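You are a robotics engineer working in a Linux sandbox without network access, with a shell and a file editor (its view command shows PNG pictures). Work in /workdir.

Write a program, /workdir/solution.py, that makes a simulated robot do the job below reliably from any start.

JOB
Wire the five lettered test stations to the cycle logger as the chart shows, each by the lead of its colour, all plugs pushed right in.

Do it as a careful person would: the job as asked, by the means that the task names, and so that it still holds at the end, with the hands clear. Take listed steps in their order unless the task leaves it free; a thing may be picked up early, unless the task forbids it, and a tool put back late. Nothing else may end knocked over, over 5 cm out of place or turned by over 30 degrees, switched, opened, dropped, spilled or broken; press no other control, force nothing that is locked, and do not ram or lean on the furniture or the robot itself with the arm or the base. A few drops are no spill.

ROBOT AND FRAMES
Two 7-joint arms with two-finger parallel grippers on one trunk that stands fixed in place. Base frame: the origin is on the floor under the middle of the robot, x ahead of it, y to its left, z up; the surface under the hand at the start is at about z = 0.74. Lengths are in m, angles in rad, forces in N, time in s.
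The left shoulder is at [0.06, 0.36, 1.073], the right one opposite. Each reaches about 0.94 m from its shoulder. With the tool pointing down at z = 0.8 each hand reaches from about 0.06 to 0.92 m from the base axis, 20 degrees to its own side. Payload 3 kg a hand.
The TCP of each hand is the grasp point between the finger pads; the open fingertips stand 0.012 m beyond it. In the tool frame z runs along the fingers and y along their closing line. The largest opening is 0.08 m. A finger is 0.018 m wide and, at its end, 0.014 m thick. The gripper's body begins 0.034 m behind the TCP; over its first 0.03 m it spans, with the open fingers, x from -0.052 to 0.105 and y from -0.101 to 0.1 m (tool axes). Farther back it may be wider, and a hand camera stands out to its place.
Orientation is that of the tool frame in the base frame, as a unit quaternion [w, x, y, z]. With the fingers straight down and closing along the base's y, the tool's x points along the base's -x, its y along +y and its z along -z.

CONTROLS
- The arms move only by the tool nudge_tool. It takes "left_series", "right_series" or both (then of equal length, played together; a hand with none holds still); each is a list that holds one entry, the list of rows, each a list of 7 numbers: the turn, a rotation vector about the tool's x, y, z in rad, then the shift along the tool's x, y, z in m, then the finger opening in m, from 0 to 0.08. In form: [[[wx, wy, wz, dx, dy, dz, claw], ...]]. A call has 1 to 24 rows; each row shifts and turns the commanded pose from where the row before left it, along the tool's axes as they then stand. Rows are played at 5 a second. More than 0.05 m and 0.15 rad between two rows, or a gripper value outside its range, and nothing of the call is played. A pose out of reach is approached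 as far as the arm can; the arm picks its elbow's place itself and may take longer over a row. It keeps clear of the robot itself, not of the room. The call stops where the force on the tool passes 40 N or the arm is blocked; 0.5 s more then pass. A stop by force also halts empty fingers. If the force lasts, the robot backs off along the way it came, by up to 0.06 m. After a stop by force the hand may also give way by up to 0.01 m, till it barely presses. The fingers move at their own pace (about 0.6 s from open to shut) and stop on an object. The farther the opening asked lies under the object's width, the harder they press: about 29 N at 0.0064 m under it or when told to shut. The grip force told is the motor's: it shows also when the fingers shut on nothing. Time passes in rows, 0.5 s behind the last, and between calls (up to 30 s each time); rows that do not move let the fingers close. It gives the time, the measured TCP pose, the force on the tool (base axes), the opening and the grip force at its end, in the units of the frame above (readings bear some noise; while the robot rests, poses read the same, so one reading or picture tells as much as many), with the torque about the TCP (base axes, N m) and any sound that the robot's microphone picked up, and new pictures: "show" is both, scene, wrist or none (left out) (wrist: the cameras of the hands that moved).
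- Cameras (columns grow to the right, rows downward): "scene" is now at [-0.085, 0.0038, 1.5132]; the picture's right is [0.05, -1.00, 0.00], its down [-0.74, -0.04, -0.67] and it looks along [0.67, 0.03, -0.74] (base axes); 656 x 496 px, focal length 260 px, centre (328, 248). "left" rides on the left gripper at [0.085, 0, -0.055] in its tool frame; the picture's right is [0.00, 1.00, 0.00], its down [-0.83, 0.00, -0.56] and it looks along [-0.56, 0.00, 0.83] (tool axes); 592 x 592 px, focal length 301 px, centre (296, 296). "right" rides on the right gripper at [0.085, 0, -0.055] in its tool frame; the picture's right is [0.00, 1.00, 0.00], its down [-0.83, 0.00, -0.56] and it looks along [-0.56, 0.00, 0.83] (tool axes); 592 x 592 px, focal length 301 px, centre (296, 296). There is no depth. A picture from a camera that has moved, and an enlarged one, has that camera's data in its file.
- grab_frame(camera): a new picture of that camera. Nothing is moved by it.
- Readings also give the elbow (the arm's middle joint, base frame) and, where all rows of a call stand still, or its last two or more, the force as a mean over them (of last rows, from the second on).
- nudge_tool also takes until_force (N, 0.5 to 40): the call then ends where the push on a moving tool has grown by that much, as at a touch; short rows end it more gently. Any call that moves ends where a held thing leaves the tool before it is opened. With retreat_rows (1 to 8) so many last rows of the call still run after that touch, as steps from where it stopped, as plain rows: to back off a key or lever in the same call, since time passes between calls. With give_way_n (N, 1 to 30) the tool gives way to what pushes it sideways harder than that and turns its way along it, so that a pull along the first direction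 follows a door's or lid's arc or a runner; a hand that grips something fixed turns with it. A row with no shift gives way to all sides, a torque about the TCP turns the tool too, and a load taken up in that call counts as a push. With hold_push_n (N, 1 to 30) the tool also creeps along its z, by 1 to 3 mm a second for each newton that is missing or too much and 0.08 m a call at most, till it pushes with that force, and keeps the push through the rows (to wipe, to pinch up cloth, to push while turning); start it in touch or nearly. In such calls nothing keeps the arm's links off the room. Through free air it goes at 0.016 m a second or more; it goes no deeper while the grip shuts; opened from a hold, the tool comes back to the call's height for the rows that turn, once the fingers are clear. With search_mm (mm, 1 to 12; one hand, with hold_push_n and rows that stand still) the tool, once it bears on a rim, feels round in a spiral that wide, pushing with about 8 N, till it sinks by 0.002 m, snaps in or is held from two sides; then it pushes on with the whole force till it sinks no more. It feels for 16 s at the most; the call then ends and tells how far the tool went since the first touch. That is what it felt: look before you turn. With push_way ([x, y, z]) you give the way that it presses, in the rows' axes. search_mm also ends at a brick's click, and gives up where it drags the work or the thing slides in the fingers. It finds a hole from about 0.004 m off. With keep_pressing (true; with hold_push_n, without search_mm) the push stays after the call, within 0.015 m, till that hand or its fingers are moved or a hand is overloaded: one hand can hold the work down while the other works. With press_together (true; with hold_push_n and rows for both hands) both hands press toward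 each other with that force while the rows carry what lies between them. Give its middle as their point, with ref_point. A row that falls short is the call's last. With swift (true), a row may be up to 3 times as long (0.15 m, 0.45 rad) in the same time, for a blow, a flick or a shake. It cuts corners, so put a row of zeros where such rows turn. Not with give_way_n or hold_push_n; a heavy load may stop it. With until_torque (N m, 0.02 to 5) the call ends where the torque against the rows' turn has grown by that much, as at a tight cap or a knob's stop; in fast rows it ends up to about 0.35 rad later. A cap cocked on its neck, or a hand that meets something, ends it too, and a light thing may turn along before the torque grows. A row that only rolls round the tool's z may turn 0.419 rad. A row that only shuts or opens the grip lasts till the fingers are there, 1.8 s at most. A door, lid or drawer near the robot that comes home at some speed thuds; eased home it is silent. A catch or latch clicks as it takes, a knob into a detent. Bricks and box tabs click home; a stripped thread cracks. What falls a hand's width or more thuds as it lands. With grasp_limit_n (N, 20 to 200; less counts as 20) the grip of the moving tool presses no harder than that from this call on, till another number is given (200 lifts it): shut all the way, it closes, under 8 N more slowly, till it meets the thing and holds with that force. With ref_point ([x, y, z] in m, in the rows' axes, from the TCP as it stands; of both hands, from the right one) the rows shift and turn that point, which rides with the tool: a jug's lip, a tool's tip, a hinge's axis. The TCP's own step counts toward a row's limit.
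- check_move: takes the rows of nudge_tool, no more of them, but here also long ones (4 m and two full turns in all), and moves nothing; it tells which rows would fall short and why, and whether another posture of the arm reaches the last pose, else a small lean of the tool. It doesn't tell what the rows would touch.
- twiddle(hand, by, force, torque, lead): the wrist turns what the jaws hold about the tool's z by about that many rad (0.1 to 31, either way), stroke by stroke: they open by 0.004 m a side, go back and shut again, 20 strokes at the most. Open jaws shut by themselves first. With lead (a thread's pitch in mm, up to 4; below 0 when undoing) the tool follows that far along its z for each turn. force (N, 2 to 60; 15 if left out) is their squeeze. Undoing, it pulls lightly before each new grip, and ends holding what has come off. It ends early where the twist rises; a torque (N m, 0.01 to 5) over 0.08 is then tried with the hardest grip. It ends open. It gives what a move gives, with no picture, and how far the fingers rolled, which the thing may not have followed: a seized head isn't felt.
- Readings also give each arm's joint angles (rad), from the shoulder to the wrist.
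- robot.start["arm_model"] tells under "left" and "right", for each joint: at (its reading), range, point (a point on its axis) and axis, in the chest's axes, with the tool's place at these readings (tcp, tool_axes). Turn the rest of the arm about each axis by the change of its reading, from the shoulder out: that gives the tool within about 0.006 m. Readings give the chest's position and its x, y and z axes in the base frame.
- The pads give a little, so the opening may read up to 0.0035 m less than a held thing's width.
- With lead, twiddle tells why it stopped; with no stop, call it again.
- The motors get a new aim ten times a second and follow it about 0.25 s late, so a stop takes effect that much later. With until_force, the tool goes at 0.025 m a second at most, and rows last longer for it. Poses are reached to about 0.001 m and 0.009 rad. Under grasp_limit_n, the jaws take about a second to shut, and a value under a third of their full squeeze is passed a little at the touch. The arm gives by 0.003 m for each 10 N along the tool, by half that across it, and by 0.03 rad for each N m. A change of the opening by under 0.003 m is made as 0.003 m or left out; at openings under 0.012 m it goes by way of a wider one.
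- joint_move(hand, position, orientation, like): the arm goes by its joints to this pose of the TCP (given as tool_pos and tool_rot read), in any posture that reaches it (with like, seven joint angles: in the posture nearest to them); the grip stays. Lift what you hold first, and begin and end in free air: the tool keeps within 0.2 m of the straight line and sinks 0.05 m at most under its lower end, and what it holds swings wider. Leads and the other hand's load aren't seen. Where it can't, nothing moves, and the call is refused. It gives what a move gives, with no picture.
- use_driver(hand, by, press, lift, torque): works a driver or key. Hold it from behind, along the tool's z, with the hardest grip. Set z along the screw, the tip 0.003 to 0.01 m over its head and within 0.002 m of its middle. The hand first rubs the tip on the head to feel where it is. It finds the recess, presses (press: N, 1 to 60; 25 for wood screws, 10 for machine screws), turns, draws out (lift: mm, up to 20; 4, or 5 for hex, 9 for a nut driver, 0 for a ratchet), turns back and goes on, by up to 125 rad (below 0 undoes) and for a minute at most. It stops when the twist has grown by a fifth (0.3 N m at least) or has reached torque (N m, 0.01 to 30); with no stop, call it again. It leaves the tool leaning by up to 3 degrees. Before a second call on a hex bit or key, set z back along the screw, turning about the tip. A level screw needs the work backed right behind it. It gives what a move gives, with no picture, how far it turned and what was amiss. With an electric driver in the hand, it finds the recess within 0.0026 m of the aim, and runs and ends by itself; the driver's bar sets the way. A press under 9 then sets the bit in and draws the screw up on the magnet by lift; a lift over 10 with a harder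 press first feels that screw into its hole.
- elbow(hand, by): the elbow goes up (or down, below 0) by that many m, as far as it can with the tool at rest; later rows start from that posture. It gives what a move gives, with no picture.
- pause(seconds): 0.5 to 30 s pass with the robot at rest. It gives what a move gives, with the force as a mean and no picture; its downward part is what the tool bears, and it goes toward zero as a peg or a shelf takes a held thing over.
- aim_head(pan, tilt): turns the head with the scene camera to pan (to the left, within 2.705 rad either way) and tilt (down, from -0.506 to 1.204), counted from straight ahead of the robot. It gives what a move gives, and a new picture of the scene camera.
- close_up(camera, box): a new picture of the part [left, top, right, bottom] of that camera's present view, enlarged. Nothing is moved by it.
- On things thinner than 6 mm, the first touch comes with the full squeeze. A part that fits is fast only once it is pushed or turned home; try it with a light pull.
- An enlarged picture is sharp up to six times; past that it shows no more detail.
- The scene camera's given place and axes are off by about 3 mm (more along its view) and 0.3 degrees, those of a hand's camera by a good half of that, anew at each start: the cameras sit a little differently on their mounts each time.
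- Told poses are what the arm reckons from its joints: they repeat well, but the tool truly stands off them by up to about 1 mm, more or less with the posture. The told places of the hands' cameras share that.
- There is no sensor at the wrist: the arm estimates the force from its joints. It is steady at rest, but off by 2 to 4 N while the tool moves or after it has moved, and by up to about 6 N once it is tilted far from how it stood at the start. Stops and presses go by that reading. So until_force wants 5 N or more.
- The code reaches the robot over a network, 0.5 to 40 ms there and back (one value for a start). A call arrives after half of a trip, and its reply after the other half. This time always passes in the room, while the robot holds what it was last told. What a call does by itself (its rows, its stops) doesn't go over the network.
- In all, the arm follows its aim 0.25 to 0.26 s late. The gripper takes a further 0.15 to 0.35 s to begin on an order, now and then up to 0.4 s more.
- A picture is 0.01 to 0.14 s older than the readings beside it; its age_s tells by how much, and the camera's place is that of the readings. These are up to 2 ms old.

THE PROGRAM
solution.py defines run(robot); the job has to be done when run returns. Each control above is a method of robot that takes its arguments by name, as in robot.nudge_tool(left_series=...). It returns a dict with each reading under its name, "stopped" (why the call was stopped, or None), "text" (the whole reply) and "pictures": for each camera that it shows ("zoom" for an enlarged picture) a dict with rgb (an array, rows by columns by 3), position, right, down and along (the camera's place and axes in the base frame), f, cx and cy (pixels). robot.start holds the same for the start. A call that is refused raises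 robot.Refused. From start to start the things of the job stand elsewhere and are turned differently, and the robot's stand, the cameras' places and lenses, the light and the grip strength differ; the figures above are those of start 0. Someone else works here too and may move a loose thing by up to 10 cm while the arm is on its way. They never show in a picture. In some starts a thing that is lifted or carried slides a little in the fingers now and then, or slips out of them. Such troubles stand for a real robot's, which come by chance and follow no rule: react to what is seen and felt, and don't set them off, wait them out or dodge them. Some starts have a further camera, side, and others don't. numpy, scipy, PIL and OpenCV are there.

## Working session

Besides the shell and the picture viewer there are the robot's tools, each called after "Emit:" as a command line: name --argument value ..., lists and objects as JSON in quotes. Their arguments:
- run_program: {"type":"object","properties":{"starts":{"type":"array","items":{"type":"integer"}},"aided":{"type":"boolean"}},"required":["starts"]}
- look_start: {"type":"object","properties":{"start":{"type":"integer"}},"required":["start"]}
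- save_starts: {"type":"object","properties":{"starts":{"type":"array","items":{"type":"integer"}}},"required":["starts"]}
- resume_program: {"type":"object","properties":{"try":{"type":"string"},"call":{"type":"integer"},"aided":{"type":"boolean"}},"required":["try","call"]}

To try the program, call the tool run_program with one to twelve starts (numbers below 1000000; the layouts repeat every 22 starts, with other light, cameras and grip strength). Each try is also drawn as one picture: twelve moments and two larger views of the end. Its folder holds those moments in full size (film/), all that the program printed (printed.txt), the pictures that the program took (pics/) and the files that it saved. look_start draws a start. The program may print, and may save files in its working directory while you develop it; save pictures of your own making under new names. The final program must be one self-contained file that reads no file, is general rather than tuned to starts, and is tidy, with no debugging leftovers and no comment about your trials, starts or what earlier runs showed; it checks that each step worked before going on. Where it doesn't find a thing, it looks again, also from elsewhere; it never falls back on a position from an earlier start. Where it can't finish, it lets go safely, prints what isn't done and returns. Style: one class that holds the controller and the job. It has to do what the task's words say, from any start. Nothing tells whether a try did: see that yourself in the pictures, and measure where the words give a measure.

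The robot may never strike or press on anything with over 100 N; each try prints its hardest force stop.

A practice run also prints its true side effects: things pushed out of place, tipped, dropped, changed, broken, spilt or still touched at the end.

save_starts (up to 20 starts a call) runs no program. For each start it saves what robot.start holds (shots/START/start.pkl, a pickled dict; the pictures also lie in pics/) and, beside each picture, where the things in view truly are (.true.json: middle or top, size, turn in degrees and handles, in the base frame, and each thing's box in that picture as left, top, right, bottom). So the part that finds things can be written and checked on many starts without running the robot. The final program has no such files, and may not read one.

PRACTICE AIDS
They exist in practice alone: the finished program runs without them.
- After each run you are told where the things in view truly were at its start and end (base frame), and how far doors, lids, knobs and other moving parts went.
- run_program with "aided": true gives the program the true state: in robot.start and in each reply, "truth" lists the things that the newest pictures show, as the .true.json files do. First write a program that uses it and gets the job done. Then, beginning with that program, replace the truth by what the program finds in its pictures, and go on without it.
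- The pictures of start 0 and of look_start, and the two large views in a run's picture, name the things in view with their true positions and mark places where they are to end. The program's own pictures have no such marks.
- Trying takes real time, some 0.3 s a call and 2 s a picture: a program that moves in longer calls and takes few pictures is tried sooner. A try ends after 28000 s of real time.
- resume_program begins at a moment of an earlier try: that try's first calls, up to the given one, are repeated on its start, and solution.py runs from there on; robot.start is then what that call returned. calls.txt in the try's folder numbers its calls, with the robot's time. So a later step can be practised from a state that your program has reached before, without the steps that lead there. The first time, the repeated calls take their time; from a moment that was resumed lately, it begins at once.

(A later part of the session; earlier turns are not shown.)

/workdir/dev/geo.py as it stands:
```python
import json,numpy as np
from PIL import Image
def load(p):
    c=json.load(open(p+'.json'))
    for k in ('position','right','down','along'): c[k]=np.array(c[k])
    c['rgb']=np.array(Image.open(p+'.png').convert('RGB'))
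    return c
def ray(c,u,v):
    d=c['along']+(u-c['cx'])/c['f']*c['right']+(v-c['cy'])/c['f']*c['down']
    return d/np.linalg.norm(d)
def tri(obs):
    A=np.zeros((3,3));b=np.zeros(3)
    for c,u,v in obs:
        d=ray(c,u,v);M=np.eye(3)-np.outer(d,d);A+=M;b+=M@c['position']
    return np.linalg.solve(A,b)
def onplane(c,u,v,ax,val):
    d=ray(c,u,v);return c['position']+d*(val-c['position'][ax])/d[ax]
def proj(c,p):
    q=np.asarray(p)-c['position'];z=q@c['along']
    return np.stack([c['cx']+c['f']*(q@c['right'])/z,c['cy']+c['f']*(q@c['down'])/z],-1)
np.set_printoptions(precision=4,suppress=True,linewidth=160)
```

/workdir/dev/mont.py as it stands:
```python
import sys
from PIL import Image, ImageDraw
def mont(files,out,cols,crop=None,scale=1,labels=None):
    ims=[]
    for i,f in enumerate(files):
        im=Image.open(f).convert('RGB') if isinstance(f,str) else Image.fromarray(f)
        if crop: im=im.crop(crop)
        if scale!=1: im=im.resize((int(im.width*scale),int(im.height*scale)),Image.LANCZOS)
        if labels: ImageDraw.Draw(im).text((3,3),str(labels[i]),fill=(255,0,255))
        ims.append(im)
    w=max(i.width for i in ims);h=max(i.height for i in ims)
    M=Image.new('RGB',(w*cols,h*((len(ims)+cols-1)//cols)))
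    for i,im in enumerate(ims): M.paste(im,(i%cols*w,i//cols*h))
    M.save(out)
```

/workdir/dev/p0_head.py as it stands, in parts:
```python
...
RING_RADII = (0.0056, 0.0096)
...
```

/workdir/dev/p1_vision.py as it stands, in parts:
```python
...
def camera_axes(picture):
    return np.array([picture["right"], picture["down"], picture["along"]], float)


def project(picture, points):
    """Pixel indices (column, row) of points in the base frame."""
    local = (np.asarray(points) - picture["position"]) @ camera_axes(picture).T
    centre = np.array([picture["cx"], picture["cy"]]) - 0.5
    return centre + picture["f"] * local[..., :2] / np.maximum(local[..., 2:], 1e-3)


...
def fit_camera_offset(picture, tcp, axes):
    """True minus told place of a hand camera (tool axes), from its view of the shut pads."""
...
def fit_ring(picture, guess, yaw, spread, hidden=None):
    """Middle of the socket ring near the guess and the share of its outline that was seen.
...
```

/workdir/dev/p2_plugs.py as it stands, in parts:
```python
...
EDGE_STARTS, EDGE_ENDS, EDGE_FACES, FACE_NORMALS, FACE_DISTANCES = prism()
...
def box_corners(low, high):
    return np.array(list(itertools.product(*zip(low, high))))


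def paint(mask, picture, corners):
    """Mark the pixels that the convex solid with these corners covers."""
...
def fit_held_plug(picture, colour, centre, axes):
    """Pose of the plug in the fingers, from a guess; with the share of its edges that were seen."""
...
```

View /workdir/dev/m1.png

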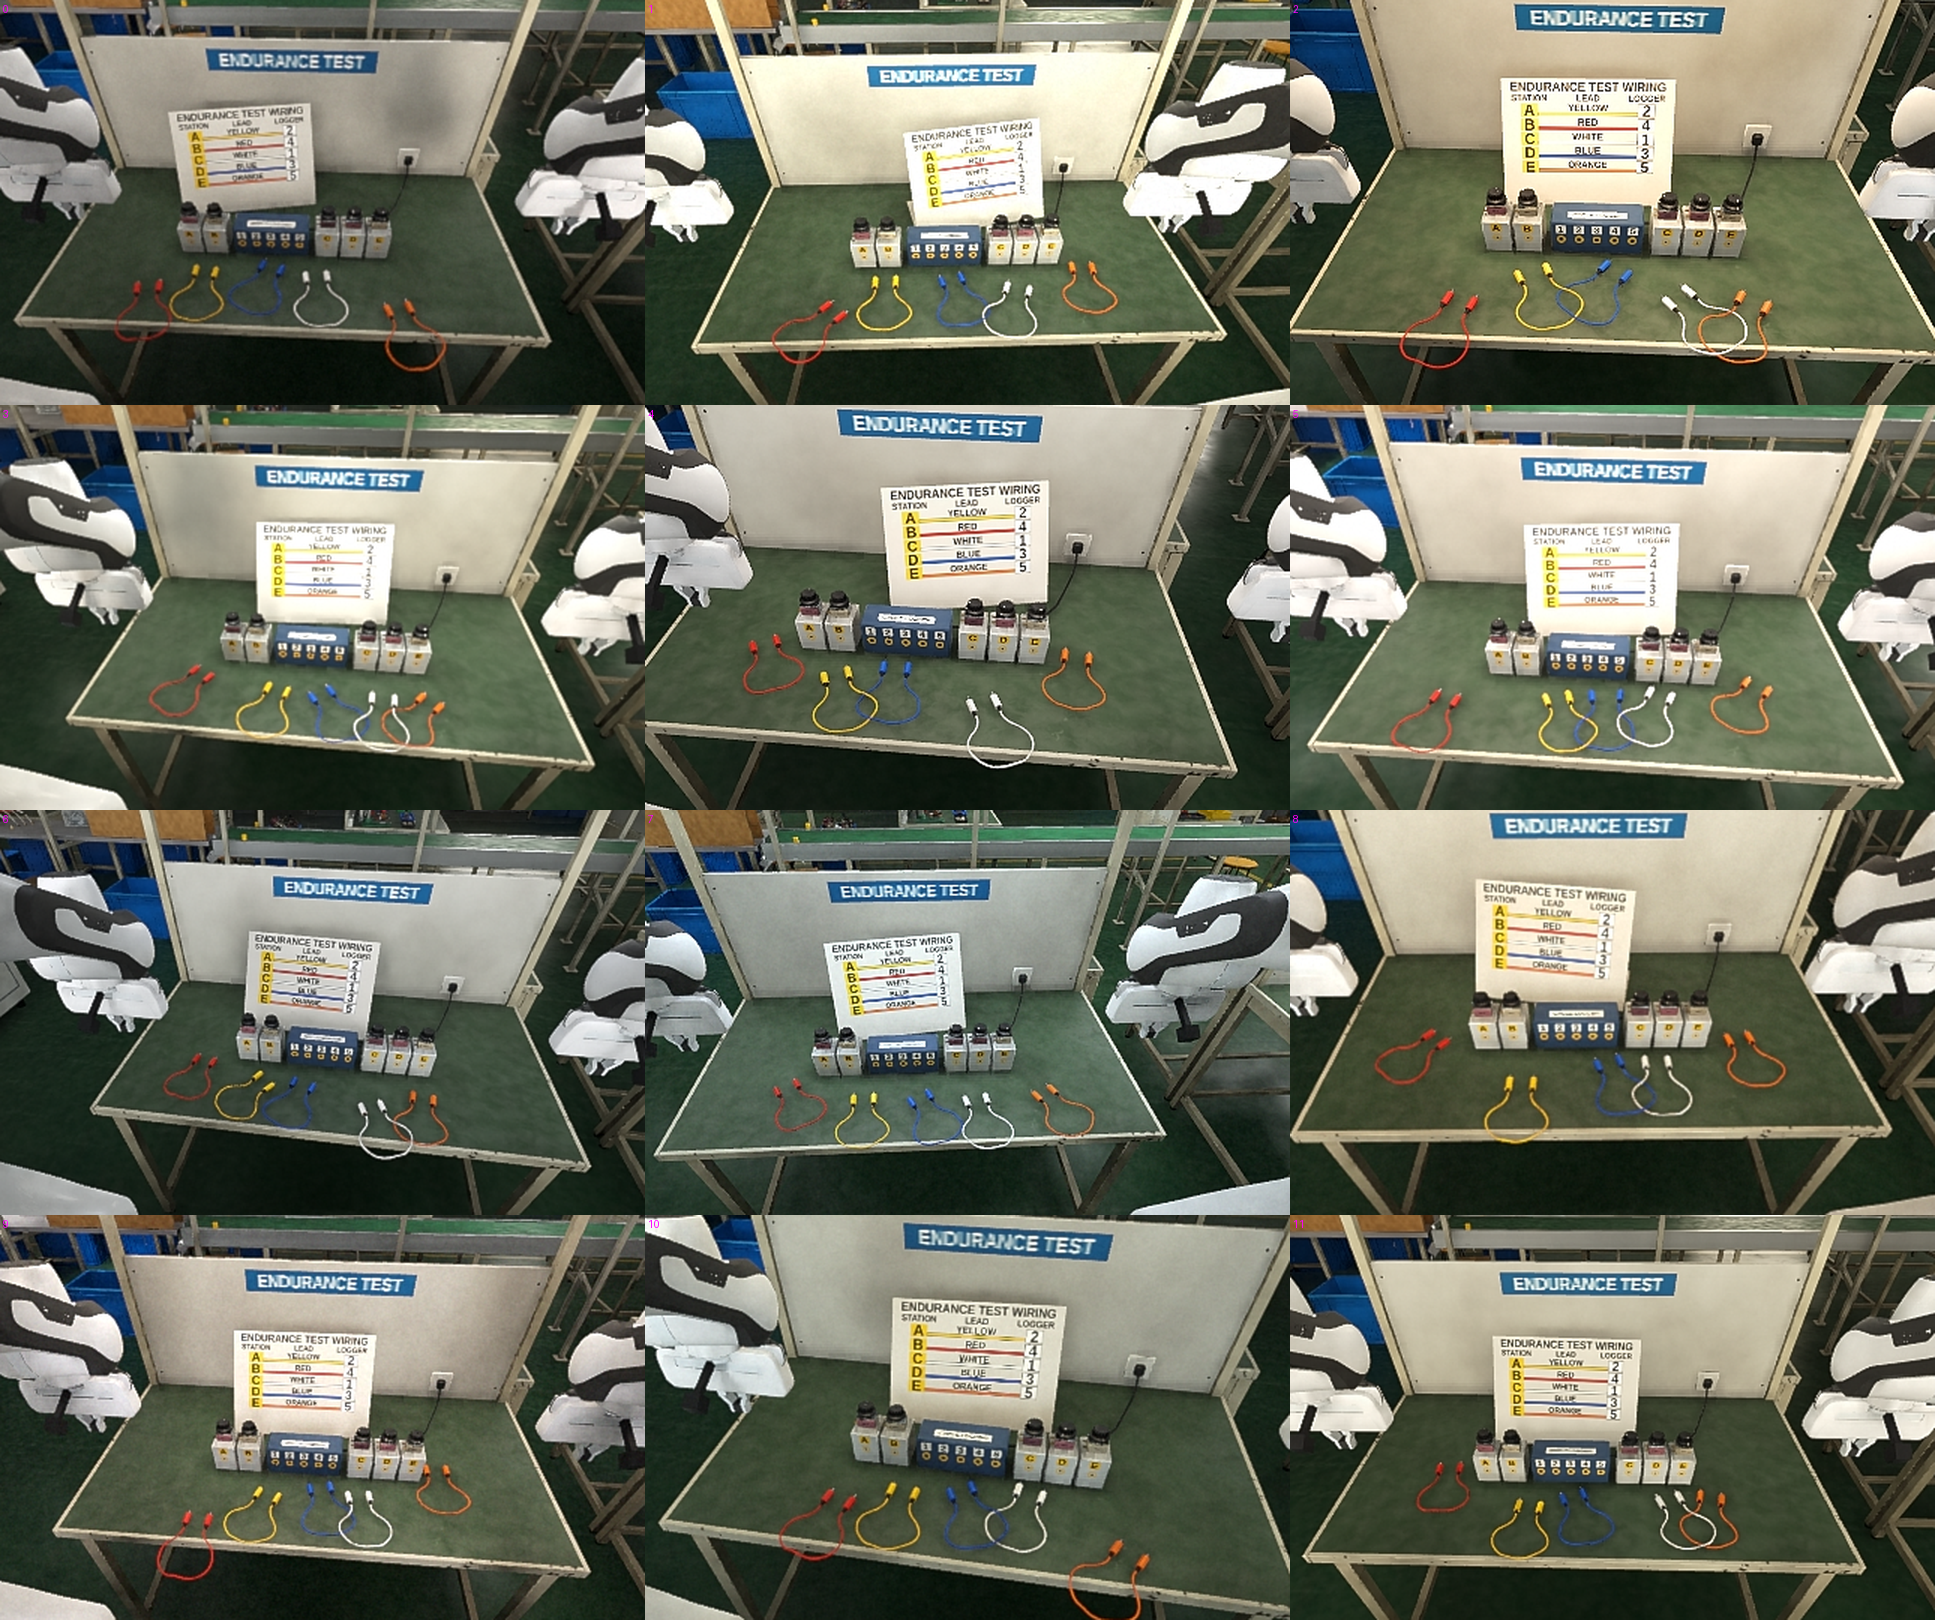

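```bash
cd /workdir; cat runs/007_start0/solution.py | sed -n '52,200p'; cat runs/007_start0/calls.txt | cut -c1-200 | head -80; cat runs/007_start0/printed.txt | cut -c1-400 | tail -40
```

```text
    s=B(robot)
    tilt=np.radians(15)
    R=frame(0,tilt)
    s.move('right',[0.66,0.13,0.86],frame(np.radians(80),np.radians(25)))
    y,z=0.3402,0.7890
    s.move('left',[0.682,y,z],R)
    s.move('left',[0.683,y,z],R)
    s.move('left',[0.684,y,z],R)
    n=0
    for x in np.arange(0.686,0.72,0.002):
        s.nudge('left',[[*[0,0,0],*(R.T@[0.002,0,0]),0.0],[0]*7,[0]*7]); n+=1
        s.log('left','x')
        if n==3: s.zoom('right',[0.71,y,z-0.005],50)
        if s.r['left_wrist_force'][0]<-27: break
    r=s.zoom('right',[0.71,y,z-0.005],50)
    print(s.plugs(r,'yellow')[0])
    r=s.zoom('left',[0.72,y,z-0.005],70)
    s.zoom('right',[0.71,y,z+0.05],100)
    s.jaw('left',0.024)
    s.move('left',[0.69,y,z+0.06],R,show='wrist')
    r=s.zoom('right',[0.71,y,z-0.005],50)
    r=s.zoom('left',[0.71,y,z-0.005],70)
    print(s.plugs(r,'yellow'))
1 2.8 s nudge_tool
2 4.8 s nudge_tool
3 5.9 s nudge_tool
4 6.8 s nudge_tool
5 6.9 s grab_frame
6 6.9 s close_up
7 8.1 s nudge_tool
8 8.8 s nudge_tool
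9 10.8 s nudge_tool
10 11.8 s nudge_tool
11 12.5 s nudge_tool
12 13.3 s nudge_tool
13 14.4 s nudge_tool
14 15.6 s nudge_tool
15 16.7 s nudge_tool
16 16.7 s grab_frame
17 16.8 s close_up
18 17.9 s nudge_tool
19 19.1 s nudge_tool
20 20.2 s nudge_tool
21 21.3 s nudge_tool
22 22.5 s nudge_tool
23 23.6 s nudge_tool
24 24.8 s nudge_tool
25 25.9 s nudge_tool
26 27.0 s nudge_tool
27 28.2 s nudge_tool
28 29.3 s nudge_tool
29 29.3 s grab_frame
30 29.4 s close_up
31 29.4 s grab_frame
32 29.5 s close_up
33 29.6 s grab_frame
34 29.6 s close_up
35 31.4 s nudge_tool
36 32.3 s nudge_tool
37 32.4 s grab_frame
38 32.4 s close_up
39 32.5 s grab_frame
40 32.5 s close_up
move right 10.8 pos [0.66   0.1295 0.8608] err [ 0.  -0.5  0.8] F [-2.6, 1.2, 1.4] T [-0.08, -0.23, -0.23] gap 0.0801 0.1 stop None []
move left 11.8 pos [0.6829 0.3399 0.7887] err [ 0.9 -0.3 -0.3] F [-1.7, -0.5, 0.8] T [0.1, -0.15, 0.03] gap 0.0129 29.3 stop None []
move left 12.5 pos [0.6827 0.3401 0.7898] err [-0.3 -0.1  0.8] F [-1.6, 0.2, -1.0] T [0.02, -0.22, 0.0] gap 0.0129 29.4 stop None []
move left 13.3 pos [0.6836 0.3402 0.7885] err [-0.4  0.  -0.5] F [-0.3, -0.5, -0.3] T [0.06, -0.05, 0.07] gap 0.0129 29.1 stop None []
x left 14.4 pos [0.6858 0.3402 0.7884] err None F [-1.4, -1.2, -0.2] T [0.1, -0.19, 0.09] gap 0.0129 28.7 stop None []
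x left 15.6 pos [0.6878 0.3405 0.7885] err None F [-1.9, -0.5, 0.5] T [0.04, -0.27, 0.08] gap 0.0129 29.1 stop None []
x left 16.7 pos [0.6883 0.3405 0.7887] err None F [-6.9, -0.3, 1.9] T [-0.02, -0.31, 0.04] gap 0.0129 29.3 stop None []
x left 17.9 pos [0.6905 0.3401 0.7895] err None F [-4.4, -2.0, 1.3] T [0.11, -0.3, 0.04] gap 0.0129 28.9 stop None []
x left 19.1 pos [0.6926 0.3403 0.7894] err None F [-5.3, -1.5, 2.3] T [0.06, -0.22, 0.04] gap 0.0129 29.4 stop None []
x left 20.2 pos [0.6945 0.3402 0.7893] err None F [-5.8, -1.0, 2.3] T [0.0, -0.2, 0.03] gap 0.0129 29.4 stop None []
x left 21.3 pos [0.6951 0.3404 0.7894] err None F [-10.3, -0.6, 3.6] T [-0.05, -0.29, 0.02] gap 0.0129 28.9 stop None []
x left 22.5 pos [0.6959 0.3403 0.7894] err None F [-14.2, -0.1, 5.1] T [-0.09, -0.27, 0.0] gap 0.0129 29.4 stop None []
x left 23.6 pos [0.6966 0.3403 0.7895] err None F [-16.9, 0.1, 5.9] T [-0.12, -0.26, 0.0] gap 0.0129 28.9 stop None []
x left 24.8 pos [0.6997 0.3401 0.7895] err None F [-13.1, 0.1, 4.5] T [-0.13, -0.14, -0.04] gap 0.0129 29.5 stop None ['heard: snap']
x left 25.9 pos [0.7007 0.3403 0.7894] err None F [-14.9, 0.7, 4.9] T [-0.15, -0.15, -0.06] gap 0.0129 28.6 stop None []
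x left 27.0 pos [0.7007 0.3403 0.7894] err None F [-20.7, 0.8, 6.4] T [-0.15, -0.16, -0.07] gap 0.0129 28.9 stop None []
x left 28.2 pos [0.7008 0.3403 0.7894] err None F [-26.6, 0.9, 8.1] T [-0.18, -0.1, -0.09] gap 0.0129 28.6 stop None []
x left 29.3 pos [0.701  0.3403 0.7892] err None F [-31.8, 0.7, 10.0] T [-0.18, -0.04, -0.07] gap 0.0129 29.0 stop None []
{'name': 'yellow plug', 'centre': [0.707, 0.34, 0.782], 'size': [0.014, 0.014, 0.058], 'yaw': -90.0, 'tilt': 90, 'foot_top_z': [0.775, 0.789]}
jaw left 31.4 pos [0.7011 0.3404 0.7893] err None F [-0.5, 0.9, 0.2] T [-0.15, -0.14, -0.04] gap 0.0241 0.1 stop None []
move left 32.3 pos [0.6993 0.3396 0.8481] err [ 9.3 -0.6 -0.9] F [1.1, 0.2, 1.2] T [0.07, 0.0, -0.12] gap 0.0241 0.0 stop None []
[{'name': 'yellow plug', 'centre': [0.707, 0.34, 0.782], 'size': [0.014, 0.014, 0.058], 'yaw': -90.0, 'tilt': 90, 'foot_top_z': [0.775, 0.789]}, {'name': 'yellow plug', 'centre': [0.637, 0.261, 0.747], 'size': [0.014, 0.014, 0.058], 'yaw': -98.0, 'tilt': 90, 'foot_top_z': [0.74, 0.754]}]
```

```bash
cd /workdir/dev; python - <<'E'
from mont import mont
mont(['../runs/004_start0/pics/013_zoom.png','../runs/005_start0/pics/016_zoom.png','../runs/005_start0/pics/027_zoom.png','../runs/007_start0/pics/038_zoom.png'],'m1.png',4,None,0.8)
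E
cat ../runs/007_start0/pics/038_zoom.json
```

```text
{"position": [0.6046, 0.3409, 0.8213], "right": [-0.0029, 1.0, -0.0008], "down": [0.6646, 0.0025, 0.7472], "along": [0.7472, 0.0016, -0.6646], "f": 1273.7, "cx": 308.7, "cy": -262.2, "age_s": 0.051}
```

View /workdir/dev/m1.png

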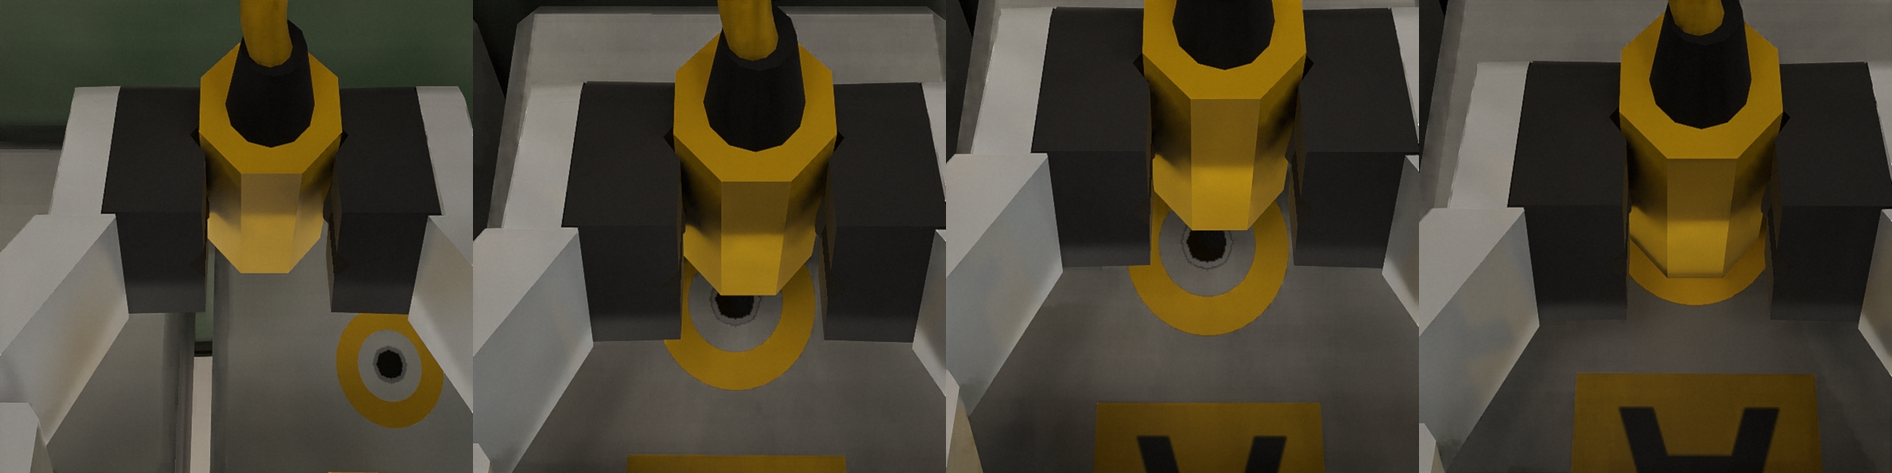

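```bash
cd /workdir/dev; cat > t_held.py <<'E'
from geo import load,json
import time
from mont import mont
exec(open('p0_head.py').read()+open('p1_vision.py').read()+open('p2_plugs.py').read())
np.set_printoptions(precision=4,suppress=True,linewidth=160)
M=np.array([[0,1,0],[-0.827,0,-0.5622],[-0.5622,0,0.827]]);mount=np.array([0.085,0,-0.055])
def prep(c,off):
    R=Rotation.from_matrix(camera_axes(c).T@M).as_matrix();tcp=c['position']-R@mount
    c['position']=c['position']+R@off
    return tcp,R
c=load('../runs/009_start0/pics/002_zoom');tcp,R=prep(c,np.zeros(3));off,sc=fit_camera_offset(c,tcp,R);print(off,sc)
out=[]
for f in ['004_start0/pics/013_zoom','005_start0/pics/016_zoom','005_start0/pics/027_zoom','007_start0/pics/038_zoom']:
    c=load('../runs/'+f);tcp,R=prep(c,off);t0=time.time()
    g=tcp+[0.005,0,-0.007]
    ce,ax,seen=fit_held_plug(c,'yellow',g,np.eye(3))
    print(f,'tcp',tcp,'rel',(ce-tcp)*1000,'rot',np.degrees(Rotation.from_matrix(ax).as_rotvec()),round(seen,2),round(time.time()-t0,1))
    hid=np.zeros(c['rgb'].shape[:2],np.float32)
    for s in(-1,1):
        paint(hid,c,tcp+box_corners([-0.0095,s*0.006,-0.007],[0.0095,s*0.022,0.011])@R.T)
    paint(hid,c,ce+np.concatenate([EDGE_STARTS,EDGE_ENDS])@ax.T*1.05)
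    r,sh=fit_ring(c,np.array([0.724,0.338,0.784]),0.,(0.004,0.004,0.003),hid);print('   ring',r,sh, 'tip',ce+ax[:,0]*0.03)
    im=c['rgb'].copy();im[hid>0]=im[hid>0]*0.8+[0,0,50]
    for a,b in zip(EDGE_STARTS,EDGE_ENDS):
        p=project(c,ce+np.array([a,b])@ax.T);cv2.line(im,tuple((p[0]*16).astype(int)),tuple((p[1]*16).astype(int)),(0,255,255),1,cv2.LINE_AA,4)
    an=np.linspace(0,6.3,40)
    for rad in RING_RADII:
        for p in project(c,r+rad*np.stack([0*an,np.cos(an),np.sin(an)],-1)): cv2.circle(im,tuple(np.round(p).astype(int)),1,(255,0,255),-1)
    out.append(im)
mont(out,'m1.png',4,None,0.8)
E
python t_held.py; python - <<'E'
import pickle
s=pickle.load(open('/workdir/shots/0/start.pkl','rb'))
print(s.keys())
for j in s['arm_model']['left'] if isinstance(s['arm_model']['left'],list) else s['arm_model']['left'].items(): print(j)
E
```

```text
[-0.0008 -0.003  -0.0005] 0.6043632
004_start0/pics/013_zoom tcp [0.6351 0.3162 0.784 ] rel [ 3.8288  0.0532 -6.8412] rot [-0.018  -0.3283  0.7302] 1.0 0.2
   ring [0.7198 0.3413 0.782 ] 0.9178082346916199 tip [0.6689 0.3167 0.7774]
005_start0/pics/016_zoom tcp [0.6853 0.3425 0.7853] rel [ 4.1573  0.0357 -6.8949] rot [-0.1873 -0.3033  0.0422] 1.0 0.2
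   ring [0.7205 0.3414 0.7819] 0.8750000596046448 tip [0.7195 0.3426 0.7786]
005_start0/pics/027_zoom tcp [0.6869 0.3422 0.7834] rel [ 3.914   0.0566 -4.2841] rot [3.1234 7.2119 0.6325] 0.97 0.2
   ring [0.7203 0.3413 0.7818] 0.8731766939163208 tip [0.7206 0.3427 0.7753]
007_start0/pics/038_zoom tcp [0.7005 0.3411 0.7887] rel [ 2.6264 -0.0266 -5.049 ] rot [-0.3639 -4.46    0.0909] 0.95 0.2
   ring [0.7228 0.3413 0.7813] 0.8772797584533691 tip [0.733  0.3412 0.786 ]
dict_keys(['stopped', 'text', 'clock', 'left_tool_pos', 'left_tool_rot', 'left_wrist_force', 'left_wrist_torque', 'left_finger_gap', 'left_finger_force', 'left_joint angles', 'left_elbow', 'right_tool_pos', 'right_tool_rot', 'right_wrist_force', 'right_wrist_torque', 'right_finger_gap', 'right_finger_force', 'right_joint angles', 'right_elbow', 'chest position', 'chest axes', 'head pan, tilt', 'pictures', 'arm_model'])
('at', [0.0178, -0.19652, 0.01623, 2.39058, 0.00401, 0.94684, 0.03246])
('range', [[-2.86234, 2.86234], [-1.72788, 1.72788], [-2.86234, 2.86234], [0.10472, 3.03687], [-2.86234, 2.86234], [-0.57596, 3.12414], [-3.64774, 2.07694]])
('point', [[0.06, 0.36, 0.0], [0.06, 0.36, 0.0], [-0.0017, 0.3611, 0.3099], [0.0792, 0.3583, 0.326], [0.4389, 0.3466, 0.1689], [0.4389, 0.3466, 0.1689], [0.5269, 0.3438, 0.0619]])
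('axis', [[0.0, 0.0, -1.0], [0.0179, 0.9998, 0.0], [0.1953, -0.0035, -0.9807], [0.0339, 0.9994, 0.0032], [-0.8115, 0.0256, 0.5837], [0.0315, 0.9995, -0.0001], [-0.0006, 0.0002, 1.0]])
('slides', [False, False, False, False, False, False, False])
('tcp', [0.527, 0.3438, -0.0381])
('tool_axes', [[-1.0, -0.0009, -0.0006], [-0.0009, 1.0, -0.0002], [0.0006, -0.0002, -1.0]])
```

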